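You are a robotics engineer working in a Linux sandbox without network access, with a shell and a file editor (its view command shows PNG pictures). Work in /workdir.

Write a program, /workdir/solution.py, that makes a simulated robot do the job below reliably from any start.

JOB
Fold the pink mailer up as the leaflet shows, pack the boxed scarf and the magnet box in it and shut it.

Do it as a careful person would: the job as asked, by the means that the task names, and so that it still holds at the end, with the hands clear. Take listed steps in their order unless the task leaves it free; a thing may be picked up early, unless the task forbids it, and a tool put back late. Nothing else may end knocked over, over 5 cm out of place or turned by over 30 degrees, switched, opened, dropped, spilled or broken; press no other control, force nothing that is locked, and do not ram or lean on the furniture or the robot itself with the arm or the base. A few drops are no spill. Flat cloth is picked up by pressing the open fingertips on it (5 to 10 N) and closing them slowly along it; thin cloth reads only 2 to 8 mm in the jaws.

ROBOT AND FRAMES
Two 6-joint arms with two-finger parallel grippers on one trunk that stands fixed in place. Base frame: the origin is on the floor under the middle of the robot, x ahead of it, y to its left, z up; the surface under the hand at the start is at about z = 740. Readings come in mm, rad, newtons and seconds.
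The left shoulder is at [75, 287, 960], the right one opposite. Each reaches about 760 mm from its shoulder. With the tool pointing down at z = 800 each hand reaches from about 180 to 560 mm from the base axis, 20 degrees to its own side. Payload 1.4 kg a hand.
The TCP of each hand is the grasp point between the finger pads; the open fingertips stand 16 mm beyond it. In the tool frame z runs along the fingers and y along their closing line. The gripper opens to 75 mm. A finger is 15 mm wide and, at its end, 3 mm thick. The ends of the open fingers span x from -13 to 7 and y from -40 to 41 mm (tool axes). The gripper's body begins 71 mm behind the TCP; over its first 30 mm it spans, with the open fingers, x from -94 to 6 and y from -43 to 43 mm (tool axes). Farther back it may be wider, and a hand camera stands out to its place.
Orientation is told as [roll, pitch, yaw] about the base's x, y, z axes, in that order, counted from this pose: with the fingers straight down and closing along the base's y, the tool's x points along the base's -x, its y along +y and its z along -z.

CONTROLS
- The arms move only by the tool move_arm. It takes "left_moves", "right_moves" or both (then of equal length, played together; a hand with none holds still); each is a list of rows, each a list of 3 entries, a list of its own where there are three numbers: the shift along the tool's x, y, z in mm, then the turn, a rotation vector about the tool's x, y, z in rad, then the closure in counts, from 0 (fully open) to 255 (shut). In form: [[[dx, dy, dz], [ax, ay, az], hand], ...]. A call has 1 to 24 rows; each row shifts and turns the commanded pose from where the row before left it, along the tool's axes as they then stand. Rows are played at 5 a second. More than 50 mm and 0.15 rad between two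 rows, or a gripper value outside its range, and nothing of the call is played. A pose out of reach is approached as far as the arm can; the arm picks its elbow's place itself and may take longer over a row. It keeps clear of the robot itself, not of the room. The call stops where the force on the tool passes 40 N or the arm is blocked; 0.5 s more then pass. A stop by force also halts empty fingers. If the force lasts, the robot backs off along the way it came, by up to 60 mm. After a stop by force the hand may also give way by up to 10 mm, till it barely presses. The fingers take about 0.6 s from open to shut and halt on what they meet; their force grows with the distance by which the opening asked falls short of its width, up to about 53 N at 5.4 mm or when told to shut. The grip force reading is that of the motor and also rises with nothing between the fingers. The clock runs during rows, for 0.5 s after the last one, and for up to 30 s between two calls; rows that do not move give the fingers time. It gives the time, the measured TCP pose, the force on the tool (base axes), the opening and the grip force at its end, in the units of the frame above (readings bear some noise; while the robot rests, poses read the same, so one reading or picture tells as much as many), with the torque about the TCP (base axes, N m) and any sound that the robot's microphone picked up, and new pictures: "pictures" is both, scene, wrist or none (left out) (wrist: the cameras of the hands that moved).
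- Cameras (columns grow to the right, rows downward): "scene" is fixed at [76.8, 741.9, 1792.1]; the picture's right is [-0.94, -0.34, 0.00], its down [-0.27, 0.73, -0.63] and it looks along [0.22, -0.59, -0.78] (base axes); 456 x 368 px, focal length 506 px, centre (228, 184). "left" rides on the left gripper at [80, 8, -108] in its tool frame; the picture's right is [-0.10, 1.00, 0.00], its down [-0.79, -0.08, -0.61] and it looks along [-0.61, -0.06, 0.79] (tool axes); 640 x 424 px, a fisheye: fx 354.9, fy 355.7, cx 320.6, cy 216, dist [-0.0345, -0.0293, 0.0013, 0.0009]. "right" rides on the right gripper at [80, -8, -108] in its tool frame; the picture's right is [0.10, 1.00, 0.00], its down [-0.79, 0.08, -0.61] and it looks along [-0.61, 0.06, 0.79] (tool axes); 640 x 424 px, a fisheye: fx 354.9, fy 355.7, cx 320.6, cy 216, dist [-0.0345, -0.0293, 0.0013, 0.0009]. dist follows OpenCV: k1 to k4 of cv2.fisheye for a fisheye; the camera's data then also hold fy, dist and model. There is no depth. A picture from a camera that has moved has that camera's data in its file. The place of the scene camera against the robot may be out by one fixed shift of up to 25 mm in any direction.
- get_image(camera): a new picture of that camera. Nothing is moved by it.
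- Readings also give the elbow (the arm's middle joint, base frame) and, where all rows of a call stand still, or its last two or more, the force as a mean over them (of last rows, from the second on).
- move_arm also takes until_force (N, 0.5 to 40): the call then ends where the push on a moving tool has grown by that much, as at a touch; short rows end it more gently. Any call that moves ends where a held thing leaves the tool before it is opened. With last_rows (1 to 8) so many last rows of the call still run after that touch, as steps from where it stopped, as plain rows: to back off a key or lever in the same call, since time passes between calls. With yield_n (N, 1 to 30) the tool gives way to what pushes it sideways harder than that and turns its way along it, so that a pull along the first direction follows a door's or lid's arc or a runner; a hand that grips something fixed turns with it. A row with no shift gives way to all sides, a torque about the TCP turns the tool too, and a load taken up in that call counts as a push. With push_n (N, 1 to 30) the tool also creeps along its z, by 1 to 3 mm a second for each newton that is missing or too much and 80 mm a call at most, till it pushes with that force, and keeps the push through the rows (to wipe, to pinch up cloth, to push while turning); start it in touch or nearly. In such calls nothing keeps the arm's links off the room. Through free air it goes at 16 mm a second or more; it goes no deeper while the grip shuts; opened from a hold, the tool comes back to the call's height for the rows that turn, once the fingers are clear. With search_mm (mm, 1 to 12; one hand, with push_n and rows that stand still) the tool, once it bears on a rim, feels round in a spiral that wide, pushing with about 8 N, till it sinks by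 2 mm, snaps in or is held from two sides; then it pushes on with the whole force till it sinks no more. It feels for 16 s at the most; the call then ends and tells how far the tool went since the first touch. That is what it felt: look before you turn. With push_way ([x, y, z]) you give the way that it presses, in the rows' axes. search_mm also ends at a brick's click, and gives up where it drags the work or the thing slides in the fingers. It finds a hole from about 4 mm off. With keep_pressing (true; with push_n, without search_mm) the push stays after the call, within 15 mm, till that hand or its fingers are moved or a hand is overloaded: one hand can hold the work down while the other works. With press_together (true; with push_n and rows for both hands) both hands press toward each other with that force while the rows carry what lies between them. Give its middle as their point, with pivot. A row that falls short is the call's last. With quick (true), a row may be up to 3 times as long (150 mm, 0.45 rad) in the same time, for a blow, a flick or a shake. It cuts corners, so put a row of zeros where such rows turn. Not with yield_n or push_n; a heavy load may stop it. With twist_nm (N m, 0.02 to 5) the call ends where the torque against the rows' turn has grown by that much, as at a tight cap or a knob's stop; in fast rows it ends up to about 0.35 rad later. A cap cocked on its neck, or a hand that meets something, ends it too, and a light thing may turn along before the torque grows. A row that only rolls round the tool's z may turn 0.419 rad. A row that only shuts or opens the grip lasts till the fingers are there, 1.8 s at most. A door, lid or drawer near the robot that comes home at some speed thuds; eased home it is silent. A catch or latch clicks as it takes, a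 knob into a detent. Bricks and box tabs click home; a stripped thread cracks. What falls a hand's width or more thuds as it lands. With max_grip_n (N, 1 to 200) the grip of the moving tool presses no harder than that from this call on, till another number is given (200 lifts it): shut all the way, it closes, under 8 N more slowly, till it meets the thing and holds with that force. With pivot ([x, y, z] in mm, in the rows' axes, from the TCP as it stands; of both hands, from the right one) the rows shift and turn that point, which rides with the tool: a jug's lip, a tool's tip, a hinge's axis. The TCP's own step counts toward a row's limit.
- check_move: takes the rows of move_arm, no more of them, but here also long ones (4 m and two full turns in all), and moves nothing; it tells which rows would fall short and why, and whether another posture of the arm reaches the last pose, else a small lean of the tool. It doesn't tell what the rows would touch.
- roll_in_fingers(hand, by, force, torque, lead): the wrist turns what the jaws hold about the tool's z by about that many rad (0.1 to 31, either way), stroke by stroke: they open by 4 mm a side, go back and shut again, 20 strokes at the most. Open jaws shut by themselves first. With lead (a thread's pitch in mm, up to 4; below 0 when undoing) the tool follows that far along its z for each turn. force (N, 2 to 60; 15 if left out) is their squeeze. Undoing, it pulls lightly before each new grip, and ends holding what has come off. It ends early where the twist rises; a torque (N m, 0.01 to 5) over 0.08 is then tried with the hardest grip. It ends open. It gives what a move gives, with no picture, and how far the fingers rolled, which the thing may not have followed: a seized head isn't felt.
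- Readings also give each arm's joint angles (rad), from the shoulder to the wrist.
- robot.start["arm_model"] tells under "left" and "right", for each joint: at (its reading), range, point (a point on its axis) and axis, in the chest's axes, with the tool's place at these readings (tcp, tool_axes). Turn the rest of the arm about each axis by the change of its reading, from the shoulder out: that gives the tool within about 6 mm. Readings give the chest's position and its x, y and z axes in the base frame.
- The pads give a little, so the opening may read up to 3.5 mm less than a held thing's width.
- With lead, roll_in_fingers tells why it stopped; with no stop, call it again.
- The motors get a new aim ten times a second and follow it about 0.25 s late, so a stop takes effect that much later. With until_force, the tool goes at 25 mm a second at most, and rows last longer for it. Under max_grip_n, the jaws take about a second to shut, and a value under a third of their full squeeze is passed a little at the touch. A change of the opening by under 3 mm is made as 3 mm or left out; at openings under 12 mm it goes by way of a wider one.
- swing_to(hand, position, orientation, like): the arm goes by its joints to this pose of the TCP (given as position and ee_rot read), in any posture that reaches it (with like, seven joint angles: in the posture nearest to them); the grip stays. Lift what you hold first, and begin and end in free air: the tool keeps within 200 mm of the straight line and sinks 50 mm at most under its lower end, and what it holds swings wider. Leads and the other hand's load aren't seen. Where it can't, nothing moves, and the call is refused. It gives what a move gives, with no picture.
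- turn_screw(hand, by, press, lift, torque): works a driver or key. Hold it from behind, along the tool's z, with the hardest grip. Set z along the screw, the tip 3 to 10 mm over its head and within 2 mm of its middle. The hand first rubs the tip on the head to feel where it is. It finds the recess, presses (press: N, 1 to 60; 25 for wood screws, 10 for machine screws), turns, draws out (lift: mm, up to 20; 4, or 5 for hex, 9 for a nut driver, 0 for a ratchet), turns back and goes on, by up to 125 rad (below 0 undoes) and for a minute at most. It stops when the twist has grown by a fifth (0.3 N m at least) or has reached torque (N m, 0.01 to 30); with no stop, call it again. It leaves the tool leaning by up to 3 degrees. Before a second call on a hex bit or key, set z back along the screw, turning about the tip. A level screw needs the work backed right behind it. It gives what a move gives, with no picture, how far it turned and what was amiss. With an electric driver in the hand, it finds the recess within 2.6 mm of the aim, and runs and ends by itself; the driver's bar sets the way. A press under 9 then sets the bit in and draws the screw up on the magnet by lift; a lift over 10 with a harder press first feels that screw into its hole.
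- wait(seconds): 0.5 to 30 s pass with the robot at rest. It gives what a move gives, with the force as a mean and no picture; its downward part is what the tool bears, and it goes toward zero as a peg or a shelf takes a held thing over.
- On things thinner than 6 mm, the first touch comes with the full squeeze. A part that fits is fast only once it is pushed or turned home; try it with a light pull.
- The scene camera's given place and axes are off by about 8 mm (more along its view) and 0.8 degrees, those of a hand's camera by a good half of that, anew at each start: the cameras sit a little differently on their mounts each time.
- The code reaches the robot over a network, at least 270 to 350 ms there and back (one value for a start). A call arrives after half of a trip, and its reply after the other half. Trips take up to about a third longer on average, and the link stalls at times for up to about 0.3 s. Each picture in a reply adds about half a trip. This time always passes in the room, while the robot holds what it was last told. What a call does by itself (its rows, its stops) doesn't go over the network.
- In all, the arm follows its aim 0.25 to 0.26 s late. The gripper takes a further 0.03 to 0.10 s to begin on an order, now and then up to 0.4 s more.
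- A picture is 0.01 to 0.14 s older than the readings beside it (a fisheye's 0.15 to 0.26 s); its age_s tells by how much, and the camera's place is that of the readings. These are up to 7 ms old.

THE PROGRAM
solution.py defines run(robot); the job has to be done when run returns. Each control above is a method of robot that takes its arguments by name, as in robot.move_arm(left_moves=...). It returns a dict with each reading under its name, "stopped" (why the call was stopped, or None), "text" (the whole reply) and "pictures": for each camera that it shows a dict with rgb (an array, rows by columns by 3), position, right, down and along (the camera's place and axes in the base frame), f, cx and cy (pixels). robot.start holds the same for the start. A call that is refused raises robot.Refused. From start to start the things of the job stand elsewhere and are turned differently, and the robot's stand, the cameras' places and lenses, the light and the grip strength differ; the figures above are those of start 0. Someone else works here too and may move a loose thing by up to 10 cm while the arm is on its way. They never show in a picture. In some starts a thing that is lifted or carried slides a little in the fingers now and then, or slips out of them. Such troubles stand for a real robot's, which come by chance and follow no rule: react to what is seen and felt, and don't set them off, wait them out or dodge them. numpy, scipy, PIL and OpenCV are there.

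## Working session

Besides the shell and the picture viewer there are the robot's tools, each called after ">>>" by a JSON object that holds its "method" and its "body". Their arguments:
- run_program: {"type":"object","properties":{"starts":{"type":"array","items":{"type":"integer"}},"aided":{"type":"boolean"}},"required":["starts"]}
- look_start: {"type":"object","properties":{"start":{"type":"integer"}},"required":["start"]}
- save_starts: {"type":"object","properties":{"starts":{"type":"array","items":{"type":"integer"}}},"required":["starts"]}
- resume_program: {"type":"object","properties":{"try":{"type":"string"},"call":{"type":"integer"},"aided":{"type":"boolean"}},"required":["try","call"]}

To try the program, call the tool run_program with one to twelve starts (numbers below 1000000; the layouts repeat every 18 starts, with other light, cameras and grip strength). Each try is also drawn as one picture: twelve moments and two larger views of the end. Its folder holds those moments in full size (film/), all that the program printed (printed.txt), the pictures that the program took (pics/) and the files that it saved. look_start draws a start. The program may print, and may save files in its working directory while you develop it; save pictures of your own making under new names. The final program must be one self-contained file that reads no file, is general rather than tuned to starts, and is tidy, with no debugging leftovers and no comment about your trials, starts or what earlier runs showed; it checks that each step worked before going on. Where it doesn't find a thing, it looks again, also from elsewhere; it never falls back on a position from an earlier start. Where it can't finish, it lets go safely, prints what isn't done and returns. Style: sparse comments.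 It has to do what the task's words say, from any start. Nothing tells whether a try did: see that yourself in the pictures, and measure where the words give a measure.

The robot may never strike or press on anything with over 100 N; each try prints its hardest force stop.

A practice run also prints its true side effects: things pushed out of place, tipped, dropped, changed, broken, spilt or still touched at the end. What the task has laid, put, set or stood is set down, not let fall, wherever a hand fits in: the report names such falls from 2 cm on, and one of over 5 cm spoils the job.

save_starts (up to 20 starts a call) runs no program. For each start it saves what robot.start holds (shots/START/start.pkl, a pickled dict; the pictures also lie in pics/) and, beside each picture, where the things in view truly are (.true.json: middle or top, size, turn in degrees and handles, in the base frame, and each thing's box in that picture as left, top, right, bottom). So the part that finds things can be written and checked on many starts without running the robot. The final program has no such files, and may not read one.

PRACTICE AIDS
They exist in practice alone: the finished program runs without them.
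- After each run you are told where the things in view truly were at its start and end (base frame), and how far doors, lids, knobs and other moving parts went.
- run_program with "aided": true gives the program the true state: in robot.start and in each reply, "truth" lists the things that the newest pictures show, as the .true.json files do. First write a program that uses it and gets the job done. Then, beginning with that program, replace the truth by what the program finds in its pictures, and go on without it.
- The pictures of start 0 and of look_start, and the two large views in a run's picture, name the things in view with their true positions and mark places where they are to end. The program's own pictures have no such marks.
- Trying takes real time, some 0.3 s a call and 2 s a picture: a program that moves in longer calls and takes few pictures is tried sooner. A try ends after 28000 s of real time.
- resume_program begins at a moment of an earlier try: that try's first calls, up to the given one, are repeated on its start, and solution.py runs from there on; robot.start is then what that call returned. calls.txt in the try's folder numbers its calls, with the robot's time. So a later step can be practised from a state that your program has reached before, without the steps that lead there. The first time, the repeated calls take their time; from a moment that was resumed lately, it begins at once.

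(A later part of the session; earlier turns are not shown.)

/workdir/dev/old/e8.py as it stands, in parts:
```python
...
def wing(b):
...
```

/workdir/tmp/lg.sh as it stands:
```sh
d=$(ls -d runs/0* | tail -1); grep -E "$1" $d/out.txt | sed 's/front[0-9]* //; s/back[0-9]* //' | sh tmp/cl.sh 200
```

>>> {"method": "run_program", "body": {"starts": [0,2,9,10,13,16], "aided": true}}

```text
start 0: the program ran to its end; ended at 745 s after 365 calls; force stops 5, the hardest at 43 N; side effects: mailer right side is still touched; mailer right inner is still touched; mailer right roll is still touched; picture: runs/037_start0/film.png
truly, at the start (base frame, mm): pink mailer middle [331.0, -80.0, 741.0], turned -90.0 degrees; boxed scarf middle [385.0, 270.0, 749.0], turned -118.0 degrees; pink mailer inside top [335.0, -80.0, 743.0], turned -90.0 degrees; magnet box middle [381.0, -399.0, 748.0], turned -89.0 degrees; pink mailer right front ear middle [248.0, -189.0, 741.0], turned to -0.0 degrees (shut 90.0, open 0.0); pink mailer left front ear middle [248.0, 29.0, 741.0], turned to -0.0 degrees (shut 90.0, open 0.0); pink mailer right outer wall middle [331.0, -199.0, 741.0], turned to -0.0 degrees (shut 90.0, open 0.0); pink mailer right wall top middle [331.0, -233.0, 741.0], turned to 0.0 degrees (shut 90.0, open 0.0); pink mailer left wall top middle [331.0, 73.0, 741.0], turned to 0.0 degrees (shut 90.0, open 0.0); pink mailer left outer wall middle [331.0, 39.0, 741.0], turned to -0.0 degrees (shut 90.0, open 0.0); pink mailer left inner wall middle [331.0, 106.0, 741.0], turned to 0.0 degrees (shut 90.0, open 0.0); pink mailer front wall middle [247.0, -80.0, 741.0], turned to 0.0 degrees (shut 90.0, open 0.0); pink mailer right inner wall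 middle [331.0, -266.0, 741.0], turned to 0.0 degrees (shut 90.0, open 0.0); pink mailer right back ear middle [414.0, -189.0, 741.0], turned to 0.0 degrees (shut 90.0, open 0.0); pink mailer back wall middle [416.0, -80.0, 741.0], turned to -0.0 degrees (shut 90.0, open 0.0); pink mailer left back ear middle [414.0, 29.0, 741.0], turned to 0.0 degrees (shut 90.0, open 0.0)
truly, at the end (base frame, mm): pink mailer middle [421.0, -79.0, 746.0], turned -81.0 degrees; boxed scarf middle [385.0, 270.0, 749.0], turned -118.0 degrees; pink mailer inside top [425.0, -79.0, 747.0], turned -81.0 degrees; pink mailer right outer wall middle [435.0, -168.0, 774.0], turned to 89.6 degrees (shut 90.0, open 0.0); pink mailer right inner wall middle [434.0, -161.0, 774.0], turned to 89.7 degrees (shut 90.0, open 0.0); pink mailer right back ear middle [464.0, -160.0, 773.0], turned to 89.5 degrees (shut 90.0, open 0.0); pink mailer right wall top middle [433.0, -166.0, 804.0], turned to 90.7 degrees (shut 90.0, open 0.0); pink mailer right front ear middle [404.0, -169.0, 772.0], turned to 89.5 degrees (shut 90.0, open 0.0); pink mailer right lid wing middle [489.0, -173.0, 858.0], turned to 1.0 degrees (shut 90.0, open 0.0); pink mailer back wall middle [475.0, -72.0, 778.0], turned to 89.0 degrees (shut 90.0, open 0.0); pink mailer front wall middle [367.0, -89.0, 774.0], turned to 88.9 degrees (shut 90.0, open 0.0); pink mailer left inner wall middle [393.0, 104.0, 747.0], turned to -0.8 degrees (shut 90.0, open 0.0); pink mailer left wall top middle [398.0, 72.0, 748.0], turned to -1.3 degrees (shut 90.0, open 0.0); pink mailer left lid wing middle [458.0, 23.0, 864.0], turned to 0.8 degrees (shut 90.0, open 0.0); pink mailer lid middle [474.0, -75.0, 861.0], turned to 0.5 degrees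 (shut 90.0, open 0.0); pink mailer left outer wall middle [403.0, 38.0, 748.0], turned to -2.0 degrees (shut 90.0, open 0.0)
truly, parts that move: pink mailer right front ear turns from 90 (shut) to 0 (open) degrees: -0 at the start, -43.3 to 159.3 on the way, 89.5 at the end; pink mailer left front ear turns from 90 (shut) to 0 (open) degrees: -0 at the start, -32.5 to 160.9 on the way, 95.6 at the end; pink mailer right outer wall turns from 90 (shut) to 0 (open) degrees: -0 at the start, -0 to 90.4 on the way, 89.6 at the end; pink mailer right wall top turns from 90 (shut) to 0 (open) degrees: 0 at the start, 0 to 98.3 on the way, 90.7 at the end; pink mailer left wall top turns from 90 (shut) to 0 (open) degrees: 0 at the start, -1.3 to 1.5 on the way, -1.3 at the end; pink mailer left outer wall turns from 90 (shut) to 0 (open) degrees: -0 at the start, -5.7 to 1.7 on the way, -2 at the end; pink mailer left inner wall turns from 90 (shut) to 0 (open) degrees: 0 at the start, -0.9 to 2.6 on the way, -0.8 at the end; pink mailer front wall turns from 90 (shut) to 0 (open) degrees: 0 at the start, 0 to 150.8 on the way, 88.9 at the end
                                ~~~~~~~~~~~^^^
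  File "solution.py", line 1149, in roll_side
    self.lift_side(arm)
    ~~~~~~~~~~~~~~^^^^^
  File "solution.py", line 1140, in lift_side
    raise Trouble('a side would not lift off the table')
<run_path>.Trouble: a side would not lift off the table

start 2: the program ran to its end; ended at 687 s after 339 calls; force stops 0; side effects: mailer right side is still touched; mailer right inner is still touched; mailer left inner is still touched; mailer right roll is still touched; mailer left roll is still touched; picture: runs/037_start2/film.png
truly, at the start (base frame, mm): pink mailer middle [381.0, -30.0, 741.0], turned -90.0 degrees; boxed scarf middle [441.0, 331.0, 749.0], turned -101.0 degrees; pink mailer inside top [385.0, -30.0, 743.0], turned -90.0 degrees; magnet box middle [411.0, -353.0, 748.0], turned -110.0 degrees; pink mailer right front ear middle [298.0, -139.0, 741.0], turned to -0.0 degrees (shut 90.0, open 0.0); pink mailer left front ear middle [298.0, 79.0, 741.0], turned to -0.0 degrees (shut 90.0, open 0.0); pink mailer left wall top middle [381.0, 123.0, 741.0], turned to 0.0 degrees (shut 90.0, open 0.0); pink mailer left inner wall middle [381.0, 156.0, 741.0], turned to 0.0 degrees (shut 90.0, open 0.0); pink mailer left outer wall middle [381.0, 89.0, 741.0], turned to -0.0 degrees (shut 90.0, open 0.0); pink mailer right outer wall middle [381.0, -149.0, 741.0], turned to -0.0 degrees (shut 90.0, open 0.0); pink mailer right wall top middle [381.0, -183.0, 741.0], turned to 0.0 degrees (shut 90.0, open 0.0); pink mailer right inner wall middle [381.0, -216.0, 741.0], turned to 0.0 degrees (shut 90.0, open 0.0); pink mailer front wall middle [297.0, -30.0, 741.0], turned to 0.0 degrees (shut 90.0, open 0.0); pink mailer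 left back ear middle [464.0, 79.0, 741.0], turned to 0.0 degrees (shut 90.0, open 0.0); pink mailer right back ear middle [464.0, -139.0, 741.0], turned to 0.0 degrees (shut 90.0, open 0.0); pink mailer back wall middle [466.0, -30.0, 741.0], turned to -0.0 degrees (shut 90.0, open 0.0)
truly, at the end (base frame, mm): pink mailer middle [445.0, -35.0, 743.0], turned -89.0 degrees; boxed scarf middle [441.0, 331.0, 749.0], turned -101.0 degrees; magnet box middle [411.0, -353.0, 748.0], turned -110.0 degrees; pink mailer left outer wall middle [442.0, 53.0, 774.0], turned to 90.4 degrees (shut 90.0, open 0.0); pink mailer right outer wall middle [446.0, -123.0, 774.0], turned to 90.1 degrees (shut 90.0, open 0.0); pink mailer right inner wall middle [446.0, -117.0, 774.0], turned to 90.4 degrees (shut 90.0, open 0.0); pink mailer left inner wall middle [442.0, 44.0, 776.0], turned to 107.0 degrees (shut 90.0, open 0.0); pink mailer right back ear middle [477.0, -120.0, 774.0], turned to 89.6 degrees (shut 90.0, open 0.0); pink mailer left wall top middle [441.0, 49.0, 805.0], turned to 68.9 degrees (shut 90.0, open 0.0); pink mailer right wall top middle [445.0, -120.0, 804.0], turned to 90.1 degrees (shut 90.0, open 0.0); pink mailer left front ear middle [412.0, 49.0, 772.0], turned to 90.8 degrees (shut 90.0, open 0.0); pink mailer right front ear middle [415.0, -121.0, 772.0], turned to 89.6 degrees (shut 90.0, open 0.0); pink mailer back wall middle [499.0, -34.0, 775.0], turned to 88.5 degrees (shut 90.0, open 0.0); pink mailer right lid wing middle [500.0, -134.0, 858.0], turned to 1.0 degrees (shut 90.0, open 0.0); pink mailer front wall middle [390.0, -36.0, 772.0], turned to 89.0 degrees (shut 90.0, open 0.0); pink mailer left lid wing middle [502.0, 65.0,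 859.0], turned to -14.5 degrees (shut 90.0, open 0.0)
truly, parts that move: pink mailer right front ear turns from 90 (shut) to 0 (open) degrees: -0 at the start, -42.5 to 160.7 on the way, 89.6 at the end; pink mailer left front ear turns from 90 (shut) to 0 (open) degrees: -0 at the start, -32.9 to 163.3 on the way, 90.8 at the end; pink mailer left wall top turns from 90 (shut) to 0 (open) degrees: 0 at the start, -0.1 to 99 on the way, 68.9 at the end; pink mailer left inner wall turns from 90 (shut) to 0 (open) degrees: 0 at the start, -0.7 to 107 on the way, 107 at the end; pink mailer left outer wall turns from 90 (shut) to 0 (open) degrees: -0 at the start, -2.9 to 90.5 on the way, 90.4 at the end; pink mailer right outer wall turns from 90 (shut) to 0 (open) degrees: -0 at the start, -0 to 90.5 on the way, 90.1 at the end; pink mailer right wall top turns from 90 (shut) to 0 (open) degrees: 0 at the start, 0 to 99 on the way, 90.1 at the end; pink mailer right inner wall turns from 90 (shut) to 0 (open) degrees: 0 at the start, -1.6 to 110 on the way, 90.4 at the end
de(w)
                                                      ~~~~~~~~~~~^^^
  File "solution.py", line 1159, in roll_side
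    return self.latch(arm)
           ~~~~~~~~~~^^^^^
  File "solution.py", line 1180, in latch
    raise Trouble('a side did not latch')
<run_path>.Trouble: a side did not latch

start 9: the program ran to its end; ended at 651 s after 320 calls; force stops 9, the hardest at 58 N; side effects: mailer left side is still touched; mailer left inner is still touched; mailer front is still touched; picture: runs/037_start9/film.png
truly, at the start (base frame, mm): pink mailer middle [381.0, 70.0, 741.0], turned -90.0 degrees; boxed scarf middle [460.0, 415.0, 749.0], turned -60.0 degrees; pink mailer inside top [385.0, 70.0, 743.0], turned -90.0 degrees; magnet box middle [408.0, -241.0, 748.0], turned -82.0 degrees; pink mailer left front ear middle [298.0, 179.0, 741.0], turned to -0.0 degrees (shut 90.0, open 0.0); pink mailer right front ear middle [298.0, -39.0, 741.0], turned to -0.0 degrees (shut 90.0, open 0.0); pink mailer left outer wall middle [381.0, 189.0, 741.0], turned to -0.0 degrees (shut 90.0, open 0.0); pink mailer left wall top middle [381.0, 223.0, 741.0], turned to 0.0 degrees (shut 90.0, open 0.0); pink mailer front wall middle [297.0, 70.0, 741.0], turned to 0.0 degrees (shut 90.0, open 0.0); pink mailer right outer wall middle [381.0, -49.0, 741.0], turned to -0.0 degrees (shut 90.0, open 0.0); pink mailer right wall top middle [381.0, -83.0, 741.0], turned to 0.0 degrees (shut 90.0, open 0.0); pink mailer left inner wall middle [381.0, 256.0, 741.0], turned to 0.0 degrees (shut 90.0, open 0.0); pink mailer right inner wall middle [381.0, -116.0, 741.0], turned to 0.0 degrees (shut 90.0, open 0.0); pink mailer left back ear middle [464.0, 179.0, 741.0], turned to 0.0 degrees (shut 90.0, open 0.0); pink mailer right back ear middle [464.0, -39.0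, 741.0], turned to 0.0 degrees (shut 90.0, open 0.0); pink mailer back wall middle [466.0, 70.0, 741.0], turned to -0.0 degrees (shut 90.0, open 0.0)
truly, at the end (base frame, mm): pink mailer middle [440.0, 87.0, 742.0], turned -92.0 degrees; boxed scarf middle [460.0, 415.0, 749.0], turned -60.0 degrees; magnet box middle [408.0, -241.0, 748.0], turned -82.0 degrees; pink mailer left wall top middle [443.0, 172.0, 804.0], turned to 71.6 degrees (shut 90.0, open 0.0); pink mailer left inner wall middle [442.0, 164.0, 775.0], turned to 100.0 degrees (shut 90.0, open 0.0); pink mailer left outer wall middle [443.0, 175.0, 773.0], turned to 90.0 degrees (shut 90.0, open 0.0); pink mailer left back ear middle [475.0, 171.0, 773.0], turned to 90.2 degrees (shut 90.0, open 0.0); pink mailer right front ear middle [407.0, -1.0, 770.0], turned to 79.9 degrees (shut 90.0, open 0.0); pink mailer left front ear middle [413.0, 173.0, 771.0], turned to 89.5 degrees (shut 90.0, open 0.0); pink mailer right back ear middle [469.0, 1.0, 772.0], turned to 89.3 degrees (shut 90.0, open 0.0); pink mailer right outer wall middle [436.0, -32.0, 742.0], turned to 0.8 degrees (shut 90.0, open 0.0); pink mailer front wall middle [386.0, 89.0, 772.0], turned to 91.3 degrees (shut 90.0, open 0.0); pink mailer left lid wing middle [505.0, 184.0, 856.0], turned to 1.2 degrees (shut 90.0, open 0.0); pink mailer back wall middle [496.0, 85.0, 772.0], turned to 85.8 degrees (shut 90.0, open 0.0); pink mailer right wall top middle [434.0, -66.0, 742.0], turned to -0.1 degrees (shut 90.0, open 0.0); pink mailer lid middle [502.0, 85.0, 855.0], turned to -0.2 degrees (shut 90.0, open 0.0)
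truly, parts that move: pink mailer left front ear turns from 90 (shut) to 0 (open) degrees: -0 at the start, -42.4 to 144.3 on the way, 89.5 at the end; pink mailer right front ear turns from 90 (shut) to 0 (open) degrees: -0 at the start, -33.4 to 167.4 on the way, 79.9 at the end; pink mailer left outer wall turns from 90 (shut) to 0 (open) degrees: -0 at the start, -0 to 90.1 on the way, 90 at the end; pink mailer left wall top turns from 90 (shut) to 0 (open) degrees: 0 at the start, -0.8 to 98.3 on the way, 71.6 at the end; pink mailer front wall turns from 90 (shut) to 0 (open) degrees: 0 at the start, 0 to 150.4 on the way, 91.3 at the end; pink mailer right outer wall turns from 90 (shut) to 0 (open) degrees: -0 at the start, -0 to 2.1 on the way, 0.8 at the end; pink mailer right wall top turns from 90 (shut) to 0 (open) degrees: 0 at the start, -0.1 to 0 on the way, -0.1 at the end; pink mailer left inner wall turns from 90 (shut) to 0 (open) degrees: 0 at the start, -1.6 to 110.2 on the way, 100 at the end
rms[j.first].other)
                    ~~~~~~~~~~~^^^^^^^^^^^^^^^^^^^^^^^
  File "solution.py", line 1159, in roll_side
    return self.latch(arm)
           ~~~~~~~~~~^^^^^
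  File "solution.py", line 1180, in latch
    raise Trouble('a side did not latch')
<run_path>.Trouble: a side did not latch

start 10: the program ran to its end; ended at 905 s after 429 calls; force stops 3, the hardest at 47 N; side effects: mailer right side is still touched; mailer right inner is still touched; picture: runs/037_start10/film.png
truly, at the start (base frame, mm): pink mailer middle [431.0, -130.0, 741.0], turned -90.0 degrees; boxed scarf middle [496.0, 217.0, 749.0], turned -116.0 degrees; pink mailer inside top [435.0, -130.0, 743.0], turned -90.0 degrees; magnet box middle [499.0, -458.0, 748.0], turned -87.0 degrees; pink mailer right inner wall middle [431.0, -316.0, 741.0], turned to 0.0 degrees (shut 90.0, open 0.0); pink mailer right front ear middle [348.0, -239.0, 741.0], turned to -0.0 degrees (shut 90.0, open 0.0); pink mailer right wall top middle [431.0, -283.0, 741.0], turned to 0.0 degrees (shut 90.0, open 0.0); pink mailer right outer wall middle [431.0, -249.0, 741.0], turned to -0.0 degrees (shut 90.0, open 0.0)
truly, at the end (base frame, mm): pink mailer middle [445.0, -136.0, 751.0], turned -86.0 degrees; boxed scarf middle [496.0, 217.0, 749.0], turned -116.0 degrees; pink mailer inside top [449.0, -136.0, 753.0], turned -86.0 degrees; magnet box middle [499.0, -458.0, 748.0], turned -87.0 degrees; pink mailer right outer wall middle [445.0, -225.0, 781.0], turned to 89.6 degrees (shut 90.0, open 0.0); pink mailer right inner wall middle [445.0, -218.0, 782.0], turned to 92.7 degrees (shut 90.0, open 0.0); pink mailer right back ear middle [475.0, -219.0, 786.0], turned to 89.5 degrees (shut 90.0, open 0.0); pink mailer right front ear middle [415.0, -223.0, 775.0], turned to 89.5 degrees (shut 90.0, open 0.0); pink mailer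 right wall top middle [440.0, -222.0, 811.0], turned to 87.7 degrees (shut 90.0, open 0.0); pink mailer left lid wing middle [477.0, -35.0, 874.0], turned to -7.9 degrees (shut 90.0, open 0.0); pink mailer back wall middle [493.0, -133.0, 791.0], turned to 88.8 degrees (shut 90.0, open 0.0); pink mailer front wall middle [386.0, -140.0, 771.0], turned to 88.5 degrees (shut 90.0, open 0.0); pink mailer right lid wing middle [486.0, -233.0, 873.0], turned to 1.1 degrees (shut 90.0, open 0.0); pink mailer lid middle [480.0, -134.0, 873.0], turned to 0.4 degrees (shut 90.0, open 0.0); pink mailer left front ear middle [404.0, -56.0, 775.0], turned to 95.7 degrees (shut 90.0, open 0.0); pink mailer left back ear middle [465.0, -51.0, 786.0], turned to 93.9 degrees (shut 90.0, open 0.0)
truly, parts that move: pink mailer right inner wall turns from 90 (shut) to 0 (open) degrees: 0 at the start, -0.9 to 102.5 on the way, 92.7 at the end; pink mailer right front ear turns from 90 (shut) to 0 (open) degrees: -0 at the start, -44.3 to 162.3 on the way, 89.5 at the end; pink mailer right wall top turns from 90 (shut) to 0 (open) degrees: 0 at the start, 0 to 98.4 on the way, 87.7 at the end; pink mailer right outer wall turns from 90 (shut) to 0 (open) degrees: -0 at the start, -0 to 90.4 on the way, 89.6 at the end; pink mailer left outer wall turns from 90 (shut) to 0 (open) degrees: -0 at the start, -1.2 to 18.2 on the way, 2.7 at the end; pink mailer left wall top turns from 90 (shut) to 0 (open) degrees: 0 at the start, -1.8 to 29 on the way, 9.3 at the end; pink mailer left front ear turns from 90 (shut) to 0 (open) degrees: -0 at the start, -35.5 to 164.6 on the way, 95.7 at the end; pink mailer left inner wall turns from 90 (shut) to 0 (open) degrees: 0 at the start, -0.8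 to 13.9 on the way, -0.3 at the end
ine 1596, in s_side2
    def s_side2(j): w = j.arms[j.first]; j.unhold(w); j.roll_side(w)
                                                      ~~~~~~~~~~~^^^
  File "solution.py", line 1162, in roll_side
    raise Trouble('a side wall would not rise')
<run_path>.Trouble: a side wall would not rise

start 13: the program ran to its end; ended at 575 s after 268 calls; force stops 2, the hardest at 40 N; side effects: mailer is still touched; picture: runs/037_start13/film.png
truly, at the start (base frame, mm): pink mailer middle [481.0, 20.0, 741.0], turned -90.0 degrees; boxed scarf middle [505.0, 341.0, 749.0], turned -107.0 degrees; pink mailer inside top [485.0, 20.0, 743.0], turned -90.0 degrees; magnet box middle [543.0, -303.0, 748.0], turned -86.0 degrees; pink mailer left inner wall middle [481.0, 206.0, 741.0], turned to 0.0 degrees (shut 90.0, open 0.0); pink mailer left front ear middle [398.0, 129.0, 741.0], turned to -0.0 degrees (shut 90.0, open 0.0); pink mailer right inner wall middle [481.0, -166.0, 741.0], turned to 0.0 degrees (shut 90.0, open 0.0)
truly, at the end (base frame, mm): pink mailer middle [428.0, 22.0, 741.0], turned -95.0 degrees; boxed scarf middle [505.0, 341.0, 749.0], turned -107.0 degrees; pink mailer inside top [432.0, 22.0, 743.0], turned -95.0 degrees; magnet box middle [543.0, -303.0, 748.0], turned -86.0 degrees; pink mailer left outer wall middle [438.0, 141.0, 742.0], turned to 0.1 degrees (shut 90.0, open 0.0); pink mailer front wall middle [367.0, 27.0, 771.0], turned to 77.0 degrees (shut 90.0, open 0.0); pink mailer left front ear middle [368.0, 135.0, 768.0], turned to -22.4 degrees (shut 90.0, open 0.0); pink mailer back wall middle [491.0, 17.0, 771.0], turned to 72.4 degrees (shut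 90.0, open 0.0); pink mailer left wall top middle [441.0, 175.0, 742.0], turned to 0.6 degrees (shut 90.0, open 0.0); pink mailer left back ear middle [505.0, 124.0, 767.0], turned to -14.3 degrees (shut 90.0, open 0.0); pink mailer right inner wall middle [412.0, -163.0, 742.0], turned to -0.0 degrees (shut 90.0, open 0.0); pink mailer right wall top middle [415.0, -130.0, 742.0], turned to -0.1 degrees (shut 90.0, open 0.0); pink mailer right lid wing middle [516.0, -83.0, 847.0], turned to -23.2 degrees (shut 90.0, open 0.0); pink mailer right back ear middle [461.0, -63.0, 776.0], turned to 95.7 degrees (shut 90.0, open 0.0); pink mailer right outer wall middle [418.0, -96.0, 742.0], turned to 0.0 degrees (shut 90.0, open 0.0); pink mailer right front ear middle [383.0, -59.0, 775.0], turned to 91.4 degrees (shut 90.0, open 0.0)
truly, parts that move: pink mailer left inner wall turns from 90 (shut) to 0 (open) degrees: 0 at the start, 0 to 0.1 on the way, 0 at the end; pink mailer left front ear turns from 90 (shut) to 0 (open) degrees: -0 at the start, -43.2 to 2.5 on the way, -22.4 at the end; pink mailer right inner wall turns from 90 (shut) to 0 (open) degrees: 0 at the start, 0 to 0 on the way, -0 at the end; pink mailer left outer wall turns from 90 (shut) to 0 (open) degrees: -0 at the start, -0.4 to 3 on the way, 0.1 at the end; pink mailer left wall top turns from 90 (shut) to 0 (open) degrees: 0 at the start, -0.1 to 2.4 on the way, 0.6 at the end; pink mailer right outer wall turns from 90 (shut) to 0 (open) degrees: -0 at the start, -0.1 to 0.3 on the way, 0 at the end; pink mailer right wall top turns from 90 (shut) to 0 (open) degrees: 0 at the start, -0.1 to 0 on the way, -0.1 at the end; pink mailer right front ear turns from 90 (shut) to 0 (open)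 degrees: -0 at the start, -34.2 to 155.2 on the way, 91.4 at the end
hold_floor(w.other); j.fold_ears(w); j.park(w); j.unhold(w.other)
                                                                ~~~~~~~~~~~^^^
  File "solution.py", line 1132, in fold_ears
    raise Trouble('the ears would not stay folded in')
<run_path>.Trouble: the ears would not stay folded in

start 16: the program ran to its end; ended at 835 s after 406 calls; force stops 2, the hardest at 42 N; side effects: mailer right side is still touched; mailer right inner is still touched; mailer right roll is still touched; mailer left inner is still touched; picture: runs/037_start16/film.png
truly, at the start (base frame, mm): pink mailer middle [481.0, -80.0, 741.0], turned -90.0 degrees; boxed scarf middle [524.0, 275.0, 749.0], turned -91.0 degrees; pink mailer inside top [485.0, -80.0, 743.0], turned -90.0 degrees; magnet box middle [534.0, -398.0, 748.0], turned -88.0 degrees; pink mailer right front ear middle [398.0, -189.0, 741.0], turned to -0.0 degrees (shut 90.0, open 0.0); pink mailer front wall middle [397.0, -80.0, 741.0], turned to 0.0 degrees (shut 90.0, open 0.0); pink mailer right outer wall middle [481.0, -199.0, 741.0], turned to -0.0 degrees (shut 90.0, open 0.0); pink mailer right wall top middle [481.0, -233.0, 741.0], turned to 0.0 degrees (shut 90.0, open 0.0); pink mailer left front ear middle [398.0, 29.0, 741.0], turned to -0.0 degrees (shut 90.0, open 0.0); pink mailer right inner wall middle [481.0, -266.0, 741.0], turned to 0.0 degrees (shut 90.0, open 0.0); pink mailer left outer wall middle [481.0, 39.0, 741.0], turned to -0.0 degrees (shut 90.0, open 0.0); pink mailer right back ear middle [564.0, -188.0, 741.0], turned to 0.0 degrees (shut 90.0, open 0.0); pink mailer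 back wall middle [566.0, -80.0, 741.0], turned to -0.0 degrees (shut 90.0, open 0.0); pink mailer left wall top middle [481.0, 73.0, 741.0], turned to 0.0 degrees (shut 90.0, open 0.0); pink mailer left inner wall middle [481.0, 106.0, 741.0], turned to 0.0 degrees (shut 90.0, open 0.0); pink mailer left back ear middle [564.0, 29.0, 741.0], turned to 0.0 degrees (shut 90.0, open 0.0)
truly, at the end (base frame, mm): pink mailer middle [414.0, -90.0, 743.0], turned -91.0 degrees; boxed scarf middle [524.0, 275.0, 749.0], turned -91.0 degrees; magnet box middle [534.0, -398.0, 748.0], turned -88.0 degrees; pink mailer right outer wall middle [411.0, -179.0, 774.0], turned to 89.6 degrees (shut 90.0, open 0.0); pink mailer right inner wall middle [411.0, -172.0, 774.0], turned to 89.9 degrees (shut 90.0, open 0.0); pink mailer right back ear middle [442.0, -176.0, 774.0], turned to 89.5 degrees (shut 90.0, open 0.0); pink mailer left inner wall middle [414.0, -23.0, 777.0], turned to 51.2 degrees (shut 90.0, open 0.0); pink mailer right wall top middle [411.0, -175.0, 804.0], turned to 90.6 degrees (shut 90.0, open 0.0); pink mailer right front ear middle [380.0, -175.0, 772.0], turned to 89.5 degrees (shut 90.0, open 0.0); pink mailer left outer wall middle [414.0, -1.0, 774.0], turned to 88.8 degrees (shut 90.0, open 0.0); pink mailer left wall top middle [413.0, -4.0, 803.0], turned to 99.0 degrees (shut 90.0, open 0.0); pink mailer left front ear middle [383.0, -5.0, 772.0], turned to 89.4 degrees (shut 90.0, open 0.0); pink mailer back wall middle [467.0, -91.0, 775.0], turned to 88.6 degrees (shut 90.0, open 0.0); pink mailer front wall middle [358.0, -89.0, 772.0], turned to 88.5 degrees (shut 90.0, open 0.0); pink mailer right lid wing middle [465.0, -190.0, 858.0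], turned to 1.0 degrees (shut 90.0, open 0.0); pink mailer lid middle [467.0, -91.0, 858.0], turned to 0.6 degrees (shut 90.0, open 0.0)
truly, parts that move: pink mailer right front ear turns from 90 (shut) to 0 (open) degrees: -0 at the start, -43.9 to 149.4 on the way, 89.5 at the end; pink mailer front wall turns from 90 (shut) to 0 (open) degrees: 0 at the start, -1 to 150.8 on the way, 88.5 at the end; pink mailer right outer wall turns from 90 (shut) to 0 (open) degrees: -0 at the start, -0.5 to 90.4 on the way, 89.6 at the end; pink mailer right wall top turns from 90 (shut) to 0 (open) degrees: 0 at the start, -0.2 to 98.5 on the way, 90.6 at the end; pink mailer left front ear turns from 90 (shut) to 0 (open) degrees: -0 at the start, -32.5 to 172 on the way, 89.4 at the end; pink mailer right inner wall turns from 90 (shut) to 0 (open) degrees: 0 at the start, -0.7 to 104.7 on the way, 89.9 at the end; pink mailer left outer wall turns from 90 (shut) to 0 (open) degrees: -0 at the start, -3.6 to 90.5 on the way, 88.8 at the end; pink mailer right back ear turns from 90 (shut) to 0 (open) degrees: 0 at the start, -13.3 to 153.9 on the way, 89.5 at the end
de(w)
                                                      ~~~~~~~~~~~^^^
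  File "solution.py", line 1159, in roll_side
    return self.latch(arm)
           ~~~~~~~~~~^^^^^
  File "solution.py", line 1180, in latch
    raise Trouble('a side did not latch')
<run_path>.Trouble: a side did not latch
```

```bash
cd /workdir; for s in 0 2 9 10 13 16; do echo "--- $s"; grep -E "===|Trouble:" runs/037_start$s/out.txt | sed 's/\.0\b//g' | cut -c1-200; echo "looks $(grep -c look runs/037_start$s/out.txt) notfound $(grep -c NOTFOUND runs/037_start$s/out.txt) wrong $(grep -c WRONG runs/037_start$s/out.txt)"; done
```

```text
--- 0
=== s_survey call 9 t 11 
=== s_back call 72 t 138 bearR-15 back88 bearL-8
=== s_front call 129 t 258 fearR-23 fearL-7 front90 bearR-14 back70 bearL-7
=== s_ears1 call 174 t 359 fearR-23 fearL96 front75 bearR-14 back73 bearL94
=== s_ears2 call 232 t 497 fearR95 fearL88 front90 bearR93 back89 bearL94
=== s_side1 call 290 t 605 fearR90 fearL66 outerR90 topR90 front88 innerR90 bearR90 back89 bearL94
<run_path>.Trouble: a side would not lift off the table
looks 57 notfound 1 wrong 28
--- 2
=== s_survey call 9 t 11 
=== s_back call 85 t 153 bearL-6 bearR-16 back86 wingL-14
=== s_front call 140 t 269 fearR-22 fearL-4 front90 bearL-6 bearR-16 back77 wingL-15
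=== s_ears1 call 180 t 354 fearR-22 fearL96 front77 bearL96 bearR-15 back72 wingL-15
=== s_ears2 call 233 t 475 fearR96 fearL71 front90 bearL96 bearR97 back89 wingL-15
=== s_side1 call 284 t 570 fearR90 fearL67 outerR90 topR90 innerR91 front87 bearL95 bearR90 back88 wingL-15
<run_path>.Trouble: a side did not latch
looks 52 notfound 3 wrong 17
--- 9
=== s_survey call 9 t 10 
=== s_back call 87 t 154 front3 bearL-14 bearR-9 back88
=== s_front call 140 t 266 fearL-22 fearR-5 front90 bearL-14 bearR-9 back70
=== s_ears1 call 184 t 364 fearL-22 fearR99 front79 bearL-14 bearR90 back72
=== s_ears2 call 237 t 487 fearL85 fearR94 front90 bearL92 bearR90 back89
<run_path>.Trouble: a side did not latch
looks 50 notfound 1 wrong 3
--- 10
=== s_survey call 24 t 35 
=== s_back call 102 t 180 bearL-6 bearR-14 front11 back88 wingL-13
=== s_front call 157 t 294 fearR-23 fearL-10 bearL-6 bearR-13 front90 back77 wingL-15
=== s_ears1 call 212 t 416 fearR-23 fearL92 bearL90 bearR-13 front80 back72 wingL-8
=== s_ears2 call 310 t 650 fearR94 fearL82 bearL89 bearR93 front80 back89 wingL-8
=== s_side1 call 351 t 730 innerR93 fearR90 topR88 outerR90 fearL52 bearL89 bearR90 front88 back88 wingL-8
<run_path>.Trouble: a side wall would not rise
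looks 75 notfound 7 wrong 27
--- 13
=== s_survey call 25 t 39 
=== s_back call 72 t 135 bearL-15 bearR-11 back88 wingR-31
=== s_front call 128 t 252 fearL-23 fearR-7 bearL-15 bearR-11 front90 back81 wingR-31
<run_path>.Trouble: the ears would not stay folded in
looks 40 notfound 0 wrong 8
--- 16
=== s_survey call 25 t 38 
=== s_back call 87 t 160 bearR-13 back93 bearL-6 wingL-23
=== s_front call 142 t 275 fearR-23 front90 fearL-4 bearR-13 back79 bearL-6 wingL-23
=== s_ears1 call 180 t 356 fearR-23 front72 fearL103 bearR-13 back73 bearL94 wingL-22
=== s_ears2 call 254 t 532 fearR85 front90 fearL88 bearR91 back88 bearL94 wingL-22
=== s_side1 call 327 t 683 fearR89 front87 outerR90 topR90 fearL64 innerR90 bearR90 back88 bearL94 wingL-22
<run_path>.Trouble: a side did not latch
looks 64 notfound 2 wrong 34
```

```bash
cd /workdir && cat > tmp/v.sh <<'E'
# v.sh run from to
sed -n "/=== $2/,/=== ${3:-zzz}/p" runs/$1/out.txt | sed 's/\.0\b//g; s/ tilt 0//; s/ moved \[[^]]*\]//; s/ est .*//; s/wing[LR]-[0-9]* //; s/  */ /g; s/\[ /[/g; s/fear/f/g; s/bear/b/g; s/outer/o/g; s/inner/i/g; s/top/t/g; s/front/F/; s/back/B/; s/, /,/g' | cut -c1-${W:-190}
E
sh tmp/v.sh 037_start0 s_ears2
```

```text
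=== s_ears2 call 232 t 497 fR95 fL88 F90 bR93 B89 bL94
 234 r look 209/265 WRONG fL98/88 tip [0.6 189.2 118. ] fR95 fL88 F90 bR93 B89 bL94 M [409,-78] 7
 236 r look 130/188 WRONG fL98/88 tip [2.5 205. 26.9] fR95 fL88 F90 bR93 B89 bL94 M [409,-78] 7
 239 r down tip [1.5 195.8 6. ] o 55.7 g 0.1 F [-0.3,-0.2,13.9] fR95 fL88 F90 bR93 B89 bL94 M [410,-78] 7
 240 r preloaded tip [2.5 188. 3.5] o 56.5 g 3.4 F [-1.5,-7.5,7.8] fR95 fL88 F90 bR93 B89 bL94 M [410,-78] 7
 242 r pried tip [2.8 141.1 84. ] o 55.9 g 0 F [0.2,-0.6,-3.6] fR95 fL88 F90 iR-2 bR93 B89 bL94 M [410,-78] 7
 244 r look 118/178 WRONG fL98/88 tip [6.6 205.7 89.9] fR95 fL88 F90 iR-2 bR93 B89 bL94 M [410,-78] 7
 246 r look 116/164 WRONG fL98/88 tip [11.5 203.7 26.9] fR95 fL88 F90 iR-2 bR93 B89 bL94 M [410,-78] 7
 251 r down tip [1.2 195.2 4.6] o 55.7 g 0.1 F [-3.1,-0.1,16.9] fR95 fL88 F90 iR-2 bR93 B89 bL94 M [410,-78] 7
 252 r preloaded tip [2.3 183.3 3.2] o 56.5 g 3.2 F [0.6,-7.1,3.3] fR95 fL88 F90 iR-2 bR93 B89 bL94 M [410,-78] 7
 254 r pried tip [2.4 138.1 82.8] o 55.9 g 0.1 F [1.3,-1.9,-3.6] fR95 fL88 tR2 F90 iR-2 bR93 B89 bL94 M [410,-79] 7
 256 r look 122/176 WRONG fL98/88 tip [7.7 205.5 91. ] fR95 fL88 tR2 F90 iR-2 bR93 B89 bL94 M [410,-79] 7
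 258 r look 122/170 WRONG fL98/88 tip [12.5 205.8 27. ] fR95 fL88 tR2 F90 iR-2 bR93 B89 bL94 M [410,-79] 7
 263 r down tip [-1.1 195. 4.2] o 55.7 g 0.1 F [-3.1,-0.1,16.1] fR95 fL88 tR2 F90 iR-2 bR93 B89 bL94 M [410,-79] 7
 264 r preloaded tip [0.1 186.3 2.5] o 56.4 g 2.2 F [0.9,-7,10.8] fR95 fL88 tR2 F90 iR-2 bR93 B89 bL94 M [410,-79] 7
 266 r pried tip [1.6 147.1 82.1] o 56.1 g 0.3 F [0.7,-2.5,-2.2] fR95 fL88 oR17 tR34 F90 iR14 bR93 B89 bL94 M [411,-79] 7
 268 r look 126/170 WRONG fL98/88 tip [4.4 205.8 89.4] fR95 fL88 oR17 tR12 F90 bR93 B89 bL94 M [411,-79] 7
 270 r look 218/250 WRONG fL98/88 tip [6.2 232. 19.5] fR95 fL88 oR2 tR12 F90 bR93 B89 bL94 M [411,-79] 7
 273 r roll tip [-0.8 106.7 72.1] o 63.9 g 0 F [4.8,-2,-2.1] fR95 fL86 oR87 tR26 F90 iR4 bR93 B89 bL94 M [412,-78] 8
 274 r look 63/151 NOTFOUND WRONG tR33/25 fL98/86 tip [-0.8 106.7 72.1] fR95 fL86 oR87 tR25 F90 iR4 bR93 B89 bL94 M [412,-78] 8
 275 r roll tip [23.6 74.7 28.5] o 29.8 g 1.2 F [-2.8,0,1.5] fR90 fL85 oR89 tR98 F90 iR61 bR90 B89 bL94 M [412,-79] 8
 276 r roll tip [24.2 75.8 29.4] o 16.8 g 31.2 F [-0.1,2.7,2.8] fR89 fL82 oR89 tR82 F90 iR85 bR89 B89 bL94 M [412,-79] 8
 ! 277 stped in row 6 (right hand): the held thing left the tool; the commanded pose is now the measured one
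 277 r landed 48.6 tip [24.4 79.4 30.6] o 13.6 g 0.2 F [0.4,1,-0.1] fR90 fL77 oR90 tR76 F90 iR103 bR90 B89 bL94 M [413,-81] 7
 ! 278 heard: click,click
 279 r pinched tip [19.4 79.6 15. ] o 9.6 g 29.2 F [-6.2,-0.8,20.5] fR90 fL76 oR90 tR89 F90 iR91 bR90 B89 bL94 M [413,-81] 8
 ! 281 stped in row 5 (right hand): the force on the tool passed its limit at 42 N (the readings are from after the st); the commanded pose is now the measured one
 282 r eased 16 52.3 tip [24.9 78.8 19.8] o 12.8 g 1.6 F [-3.3,-0.8,7.2] fR90 fL70 oR90 tR89 F89 iR90 bR90 B89 bL94 M [415,-80] 8
 289 r latched tip [28.8 78.4 23.1] o 9.7 g 26.8 F [-8,-3.6,31.9] fR90 fL66 oR90 tR90 F89 iR90 bR90 B89 bL94 M [417,-80] 8
 ! 290 stped (right hand): the force on the tool passed its limit at 43 N (the readings are from after the st); the commanded pose is now the measured one
=== s_side1 call 290 t 605 fR90 fL66 oR90 tR90 F88 iR90 bR90 B89 bL94
 295 l look 244/285 tip [-0.3 185.3 112.4] fR90 fL77 oR90 tR91 F89 iR90 bR90 B89 bL94 M [420,-80] 8 tilt 1
 297 l look 82/112 tip [-57.4 143.6 16.3] fR90 fL77 oR90 tR91 F89 iR90 bR90 B89 bL94 M [421,-79] 8 tilt 1
 301 l swept tip [-12.5 58.2 45.4] o 0 g 40.3 F [-3.1,1.4,2.3] fR90 fL121 oR90 tR91 F89 iR90 bR90 B89 bL94 M [421,-79] 9 tilt 2
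 305 l look 246/295 tip [-5.3 193.3 136. ] fR90 fL96 oR90 tR91 F89 iR90 bR90 B89 bL94 M [420,-78] 9 tilt 2
 307 l look 150/178 tip [7.4 197.3 35.4] fR90 fL96 oR90 tR91 F89 iR90 bR90 B89 bL94 M [420,-78] 9 tilt 2
 312 l down tip [17.1 184.1 3.4] o 55.8 g 0.1 F [-2.9,1.9,16.6] fR90 fL96 oR90 tR91 oL-4 F89 iR90 bR90 B89 bL94 M [420,-78] 9 tilt 2
 313 l preloaded tip [19.8 168.6 4.1] o 55.9 g 0.1 F [-4.8,4.4,5.3] fR90 fL96 oR90 tR91 oL-5 iL2 F89 iR90 bR90 B89 bL94 M [420,-78] 9 tilt 2
 315 l pried tip [13.8 141.8 81.7] o 55.9 g 0.1 F [-0.4,1,-3.1] fR90 fL96 oR90 tR91 oL-2 F89 iR90 bR90 B89 bL94 M [421,-78] 9 tilt 2
 317 l look 163/206 tip [6.3 197.8 84. ] fR90 fL96 oR90 tR91 oL-2 F89 iR90 bR90 B89 bL94 M [421,-78] 9 tilt 2
 319 l look 132/161 tip [14.5 188.7 32.4] fR90 fL96 oR90 tR91 oL-2 F89 iR90 bR90 B89 bL94 M [421,-78] 9 tilt 2
 324 l down tip [8.9 190.5 0.6] o 55.7 g 0.1 F [-3.7,0.2,15.3] fR90 fL96 oR90 tR91 oL-3 F89 iR90 bR90 B89 bL94 M [421,-78] 9 tilt 2
 325 l preloaded tip [10.9 170.8 0.1] o 56.1 g 1.3 F [-5.4,6.7,7.3] fR90 fL96 oR90 tR91 oL-6 iL3 F89 iR90 bR90 B89 bL94 M [421,-79] 9 tilt 2
 327 l pried tip [6.8 137.7 80. ] o 55.9 g 0.1 F [-0.2,0.7,-3.3] fR90 fL96 oR90 tR91 oL-2 F89 iR90 bR90 B89 bL94 M [421,-79] 9 tilt 2
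 329 l look 176/212 WRONG wingR-5/1 tip [5.6 198.1 87.5] fR90 fL96 oR90 tR91 oL-2 F89 iR90 bR90 B89 bL94 M [421,-79] 9 tilt 2
 331 l look 120/158 WRONG wingR-5/1 tip [15.9 189.1 31.5] fR90 fL96 oR90 tR91 oL-2 F89 iR90 bR90 B89 bL94 M [421,-79] 9 tilt 2
 336 l down tip [9.2 188.1 0.7] o 55.8 g 0 F [-2.1,2.1,11.7] fR90 fL96 oR90 tR91 oL-3 F89 iR90 bR90 B89 bL94 M [421,-79] 9 tilt 2
 337 l preloaded tip [9. 182.6 -1.6] o 56.3 g 1.5 F [-5.4,8.7,7.2] fR90 fL96 oR90 tR91 oL-3 F89 iR90 bR90 B89 bL94 M [421,-79] 9 tilt 2
 339 l pried tip [6.1 141.2 80. ] o 55.9 g 0 F [1,0.4,-3.7] fR90 fL96 oR90 tR91 oL-2 F89 iR90 bR90 B89 bL94 M [421,-79] 9 tilt 2
 341 l look 148/198 WRONG wingR-5/1 tip [3.9 198.5 89.7] fR90 fL96 oR90 tR91 oL-2 F89 iR90 bR90 B89 bL94 M [421,-79] 9 tilt 2
 343 l look 120/160 WRONG wingR-5/1 tip [12.8 189.4 30.6] fR90 fL96 oR90 tR91 oL-2 F89 iR90 bR90 B89 bL94 M [421,-79] 9 tilt 2
 348 l down tip [10.5 188.3 -0.6] o 55.8 g 0 F [-1.3,-0.2,10.5] fR90 fL96 oR90 tR91 oL-3 F89 iR90 bR90 B89 bL94 M [421,-79] 9 tilt 2
 349 l preloaded tip [11. 175. -1.9] o 56.1 g 0.9 F [-5.2,6.7,5.9] fR90 fL96 oR90 tR91 oL-3 F89 iR90 bR90 B89 bL94 M [421,-79] 9 tilt 2
 351 l pried tip [8.8 134.1 79.3] o 55.9 g 0.1 F [0.3,-0.1,-4.1] fR90 fL96 oR90 tR91 oL-2 F89 iR90 bR90 B89 bL94 M [422,-79] 9 tilt 2
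 353 l look 168/210 WRONG wingR-6/1 tip [3.2 201.6 88.8] fR90 fL96 oR90 tR91 oL-2 F89 iR90 bR90 B89 bL94 M [422,-79] 9 tilt 2
 355 l look 121/158 WRONG wingR-6/1 tip [13.8 193. 32.2] fR90 fL96 oR90 tR91 oL-2 F89 iR90 bR90 B89 bL94 M [421,-79] 9 tilt 2
 360 l down tip [11. 187.4 0.1] o 55.8 g 0 F [-2.3,0.5,9.4] fR90 fL96 oR90 tR91 oL-4 F89 iR90 bR90 B89 bL94 M [421,-79] 9 tilt 2
 361 l preloaded tip [9.7 181.2 -2.4] o 56.3 g 2 F [-5.2,8.3,7.1] fR90 fL96 oR90 tR91 oL-3 F89 iR90 bR90 B89 bL94 M [421,-79] 9 tilt 2
 363 l pried tip [9.8 136.2 81.3] o 55.9 g 0 F [1.1,-0.4,-1.9] fR90 fL96 oR90 tR91 oL-2 F89 iR90 bR90 B89 bL94 M [422,-79] 9 tilt 2
 365 l look 165/212 WRONG wingR-5/1 tip [1.3 201.7 89. ] fR90 fL96 oR90 tR91 oL-2 F89 iR90 bR90 B89 bL94 M [421,-79] 9 tilt 2
TraceB (most recent call last):
 File "solution.py",line 1611,in body
 f(j); j.mark(f.__name__)
 ~^^^
 File "solution.py",line 1596,in s_side2
 def s_side2(j): w = j.arms[j.first]; j.unhold(w); j.roll_side(w)
 ~~~~~~~~~~~^^^
 File "solution.py",line 1149,in roll_side
 self.lift_side(arm)
 ~~~~~~~~~~~~~~^^^^^
 File "solution.py",line 1140,in lift_side
 raise Trouble('a side would not lift off the table')
<run_path>.Trouble: a side would not lift off the table
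```

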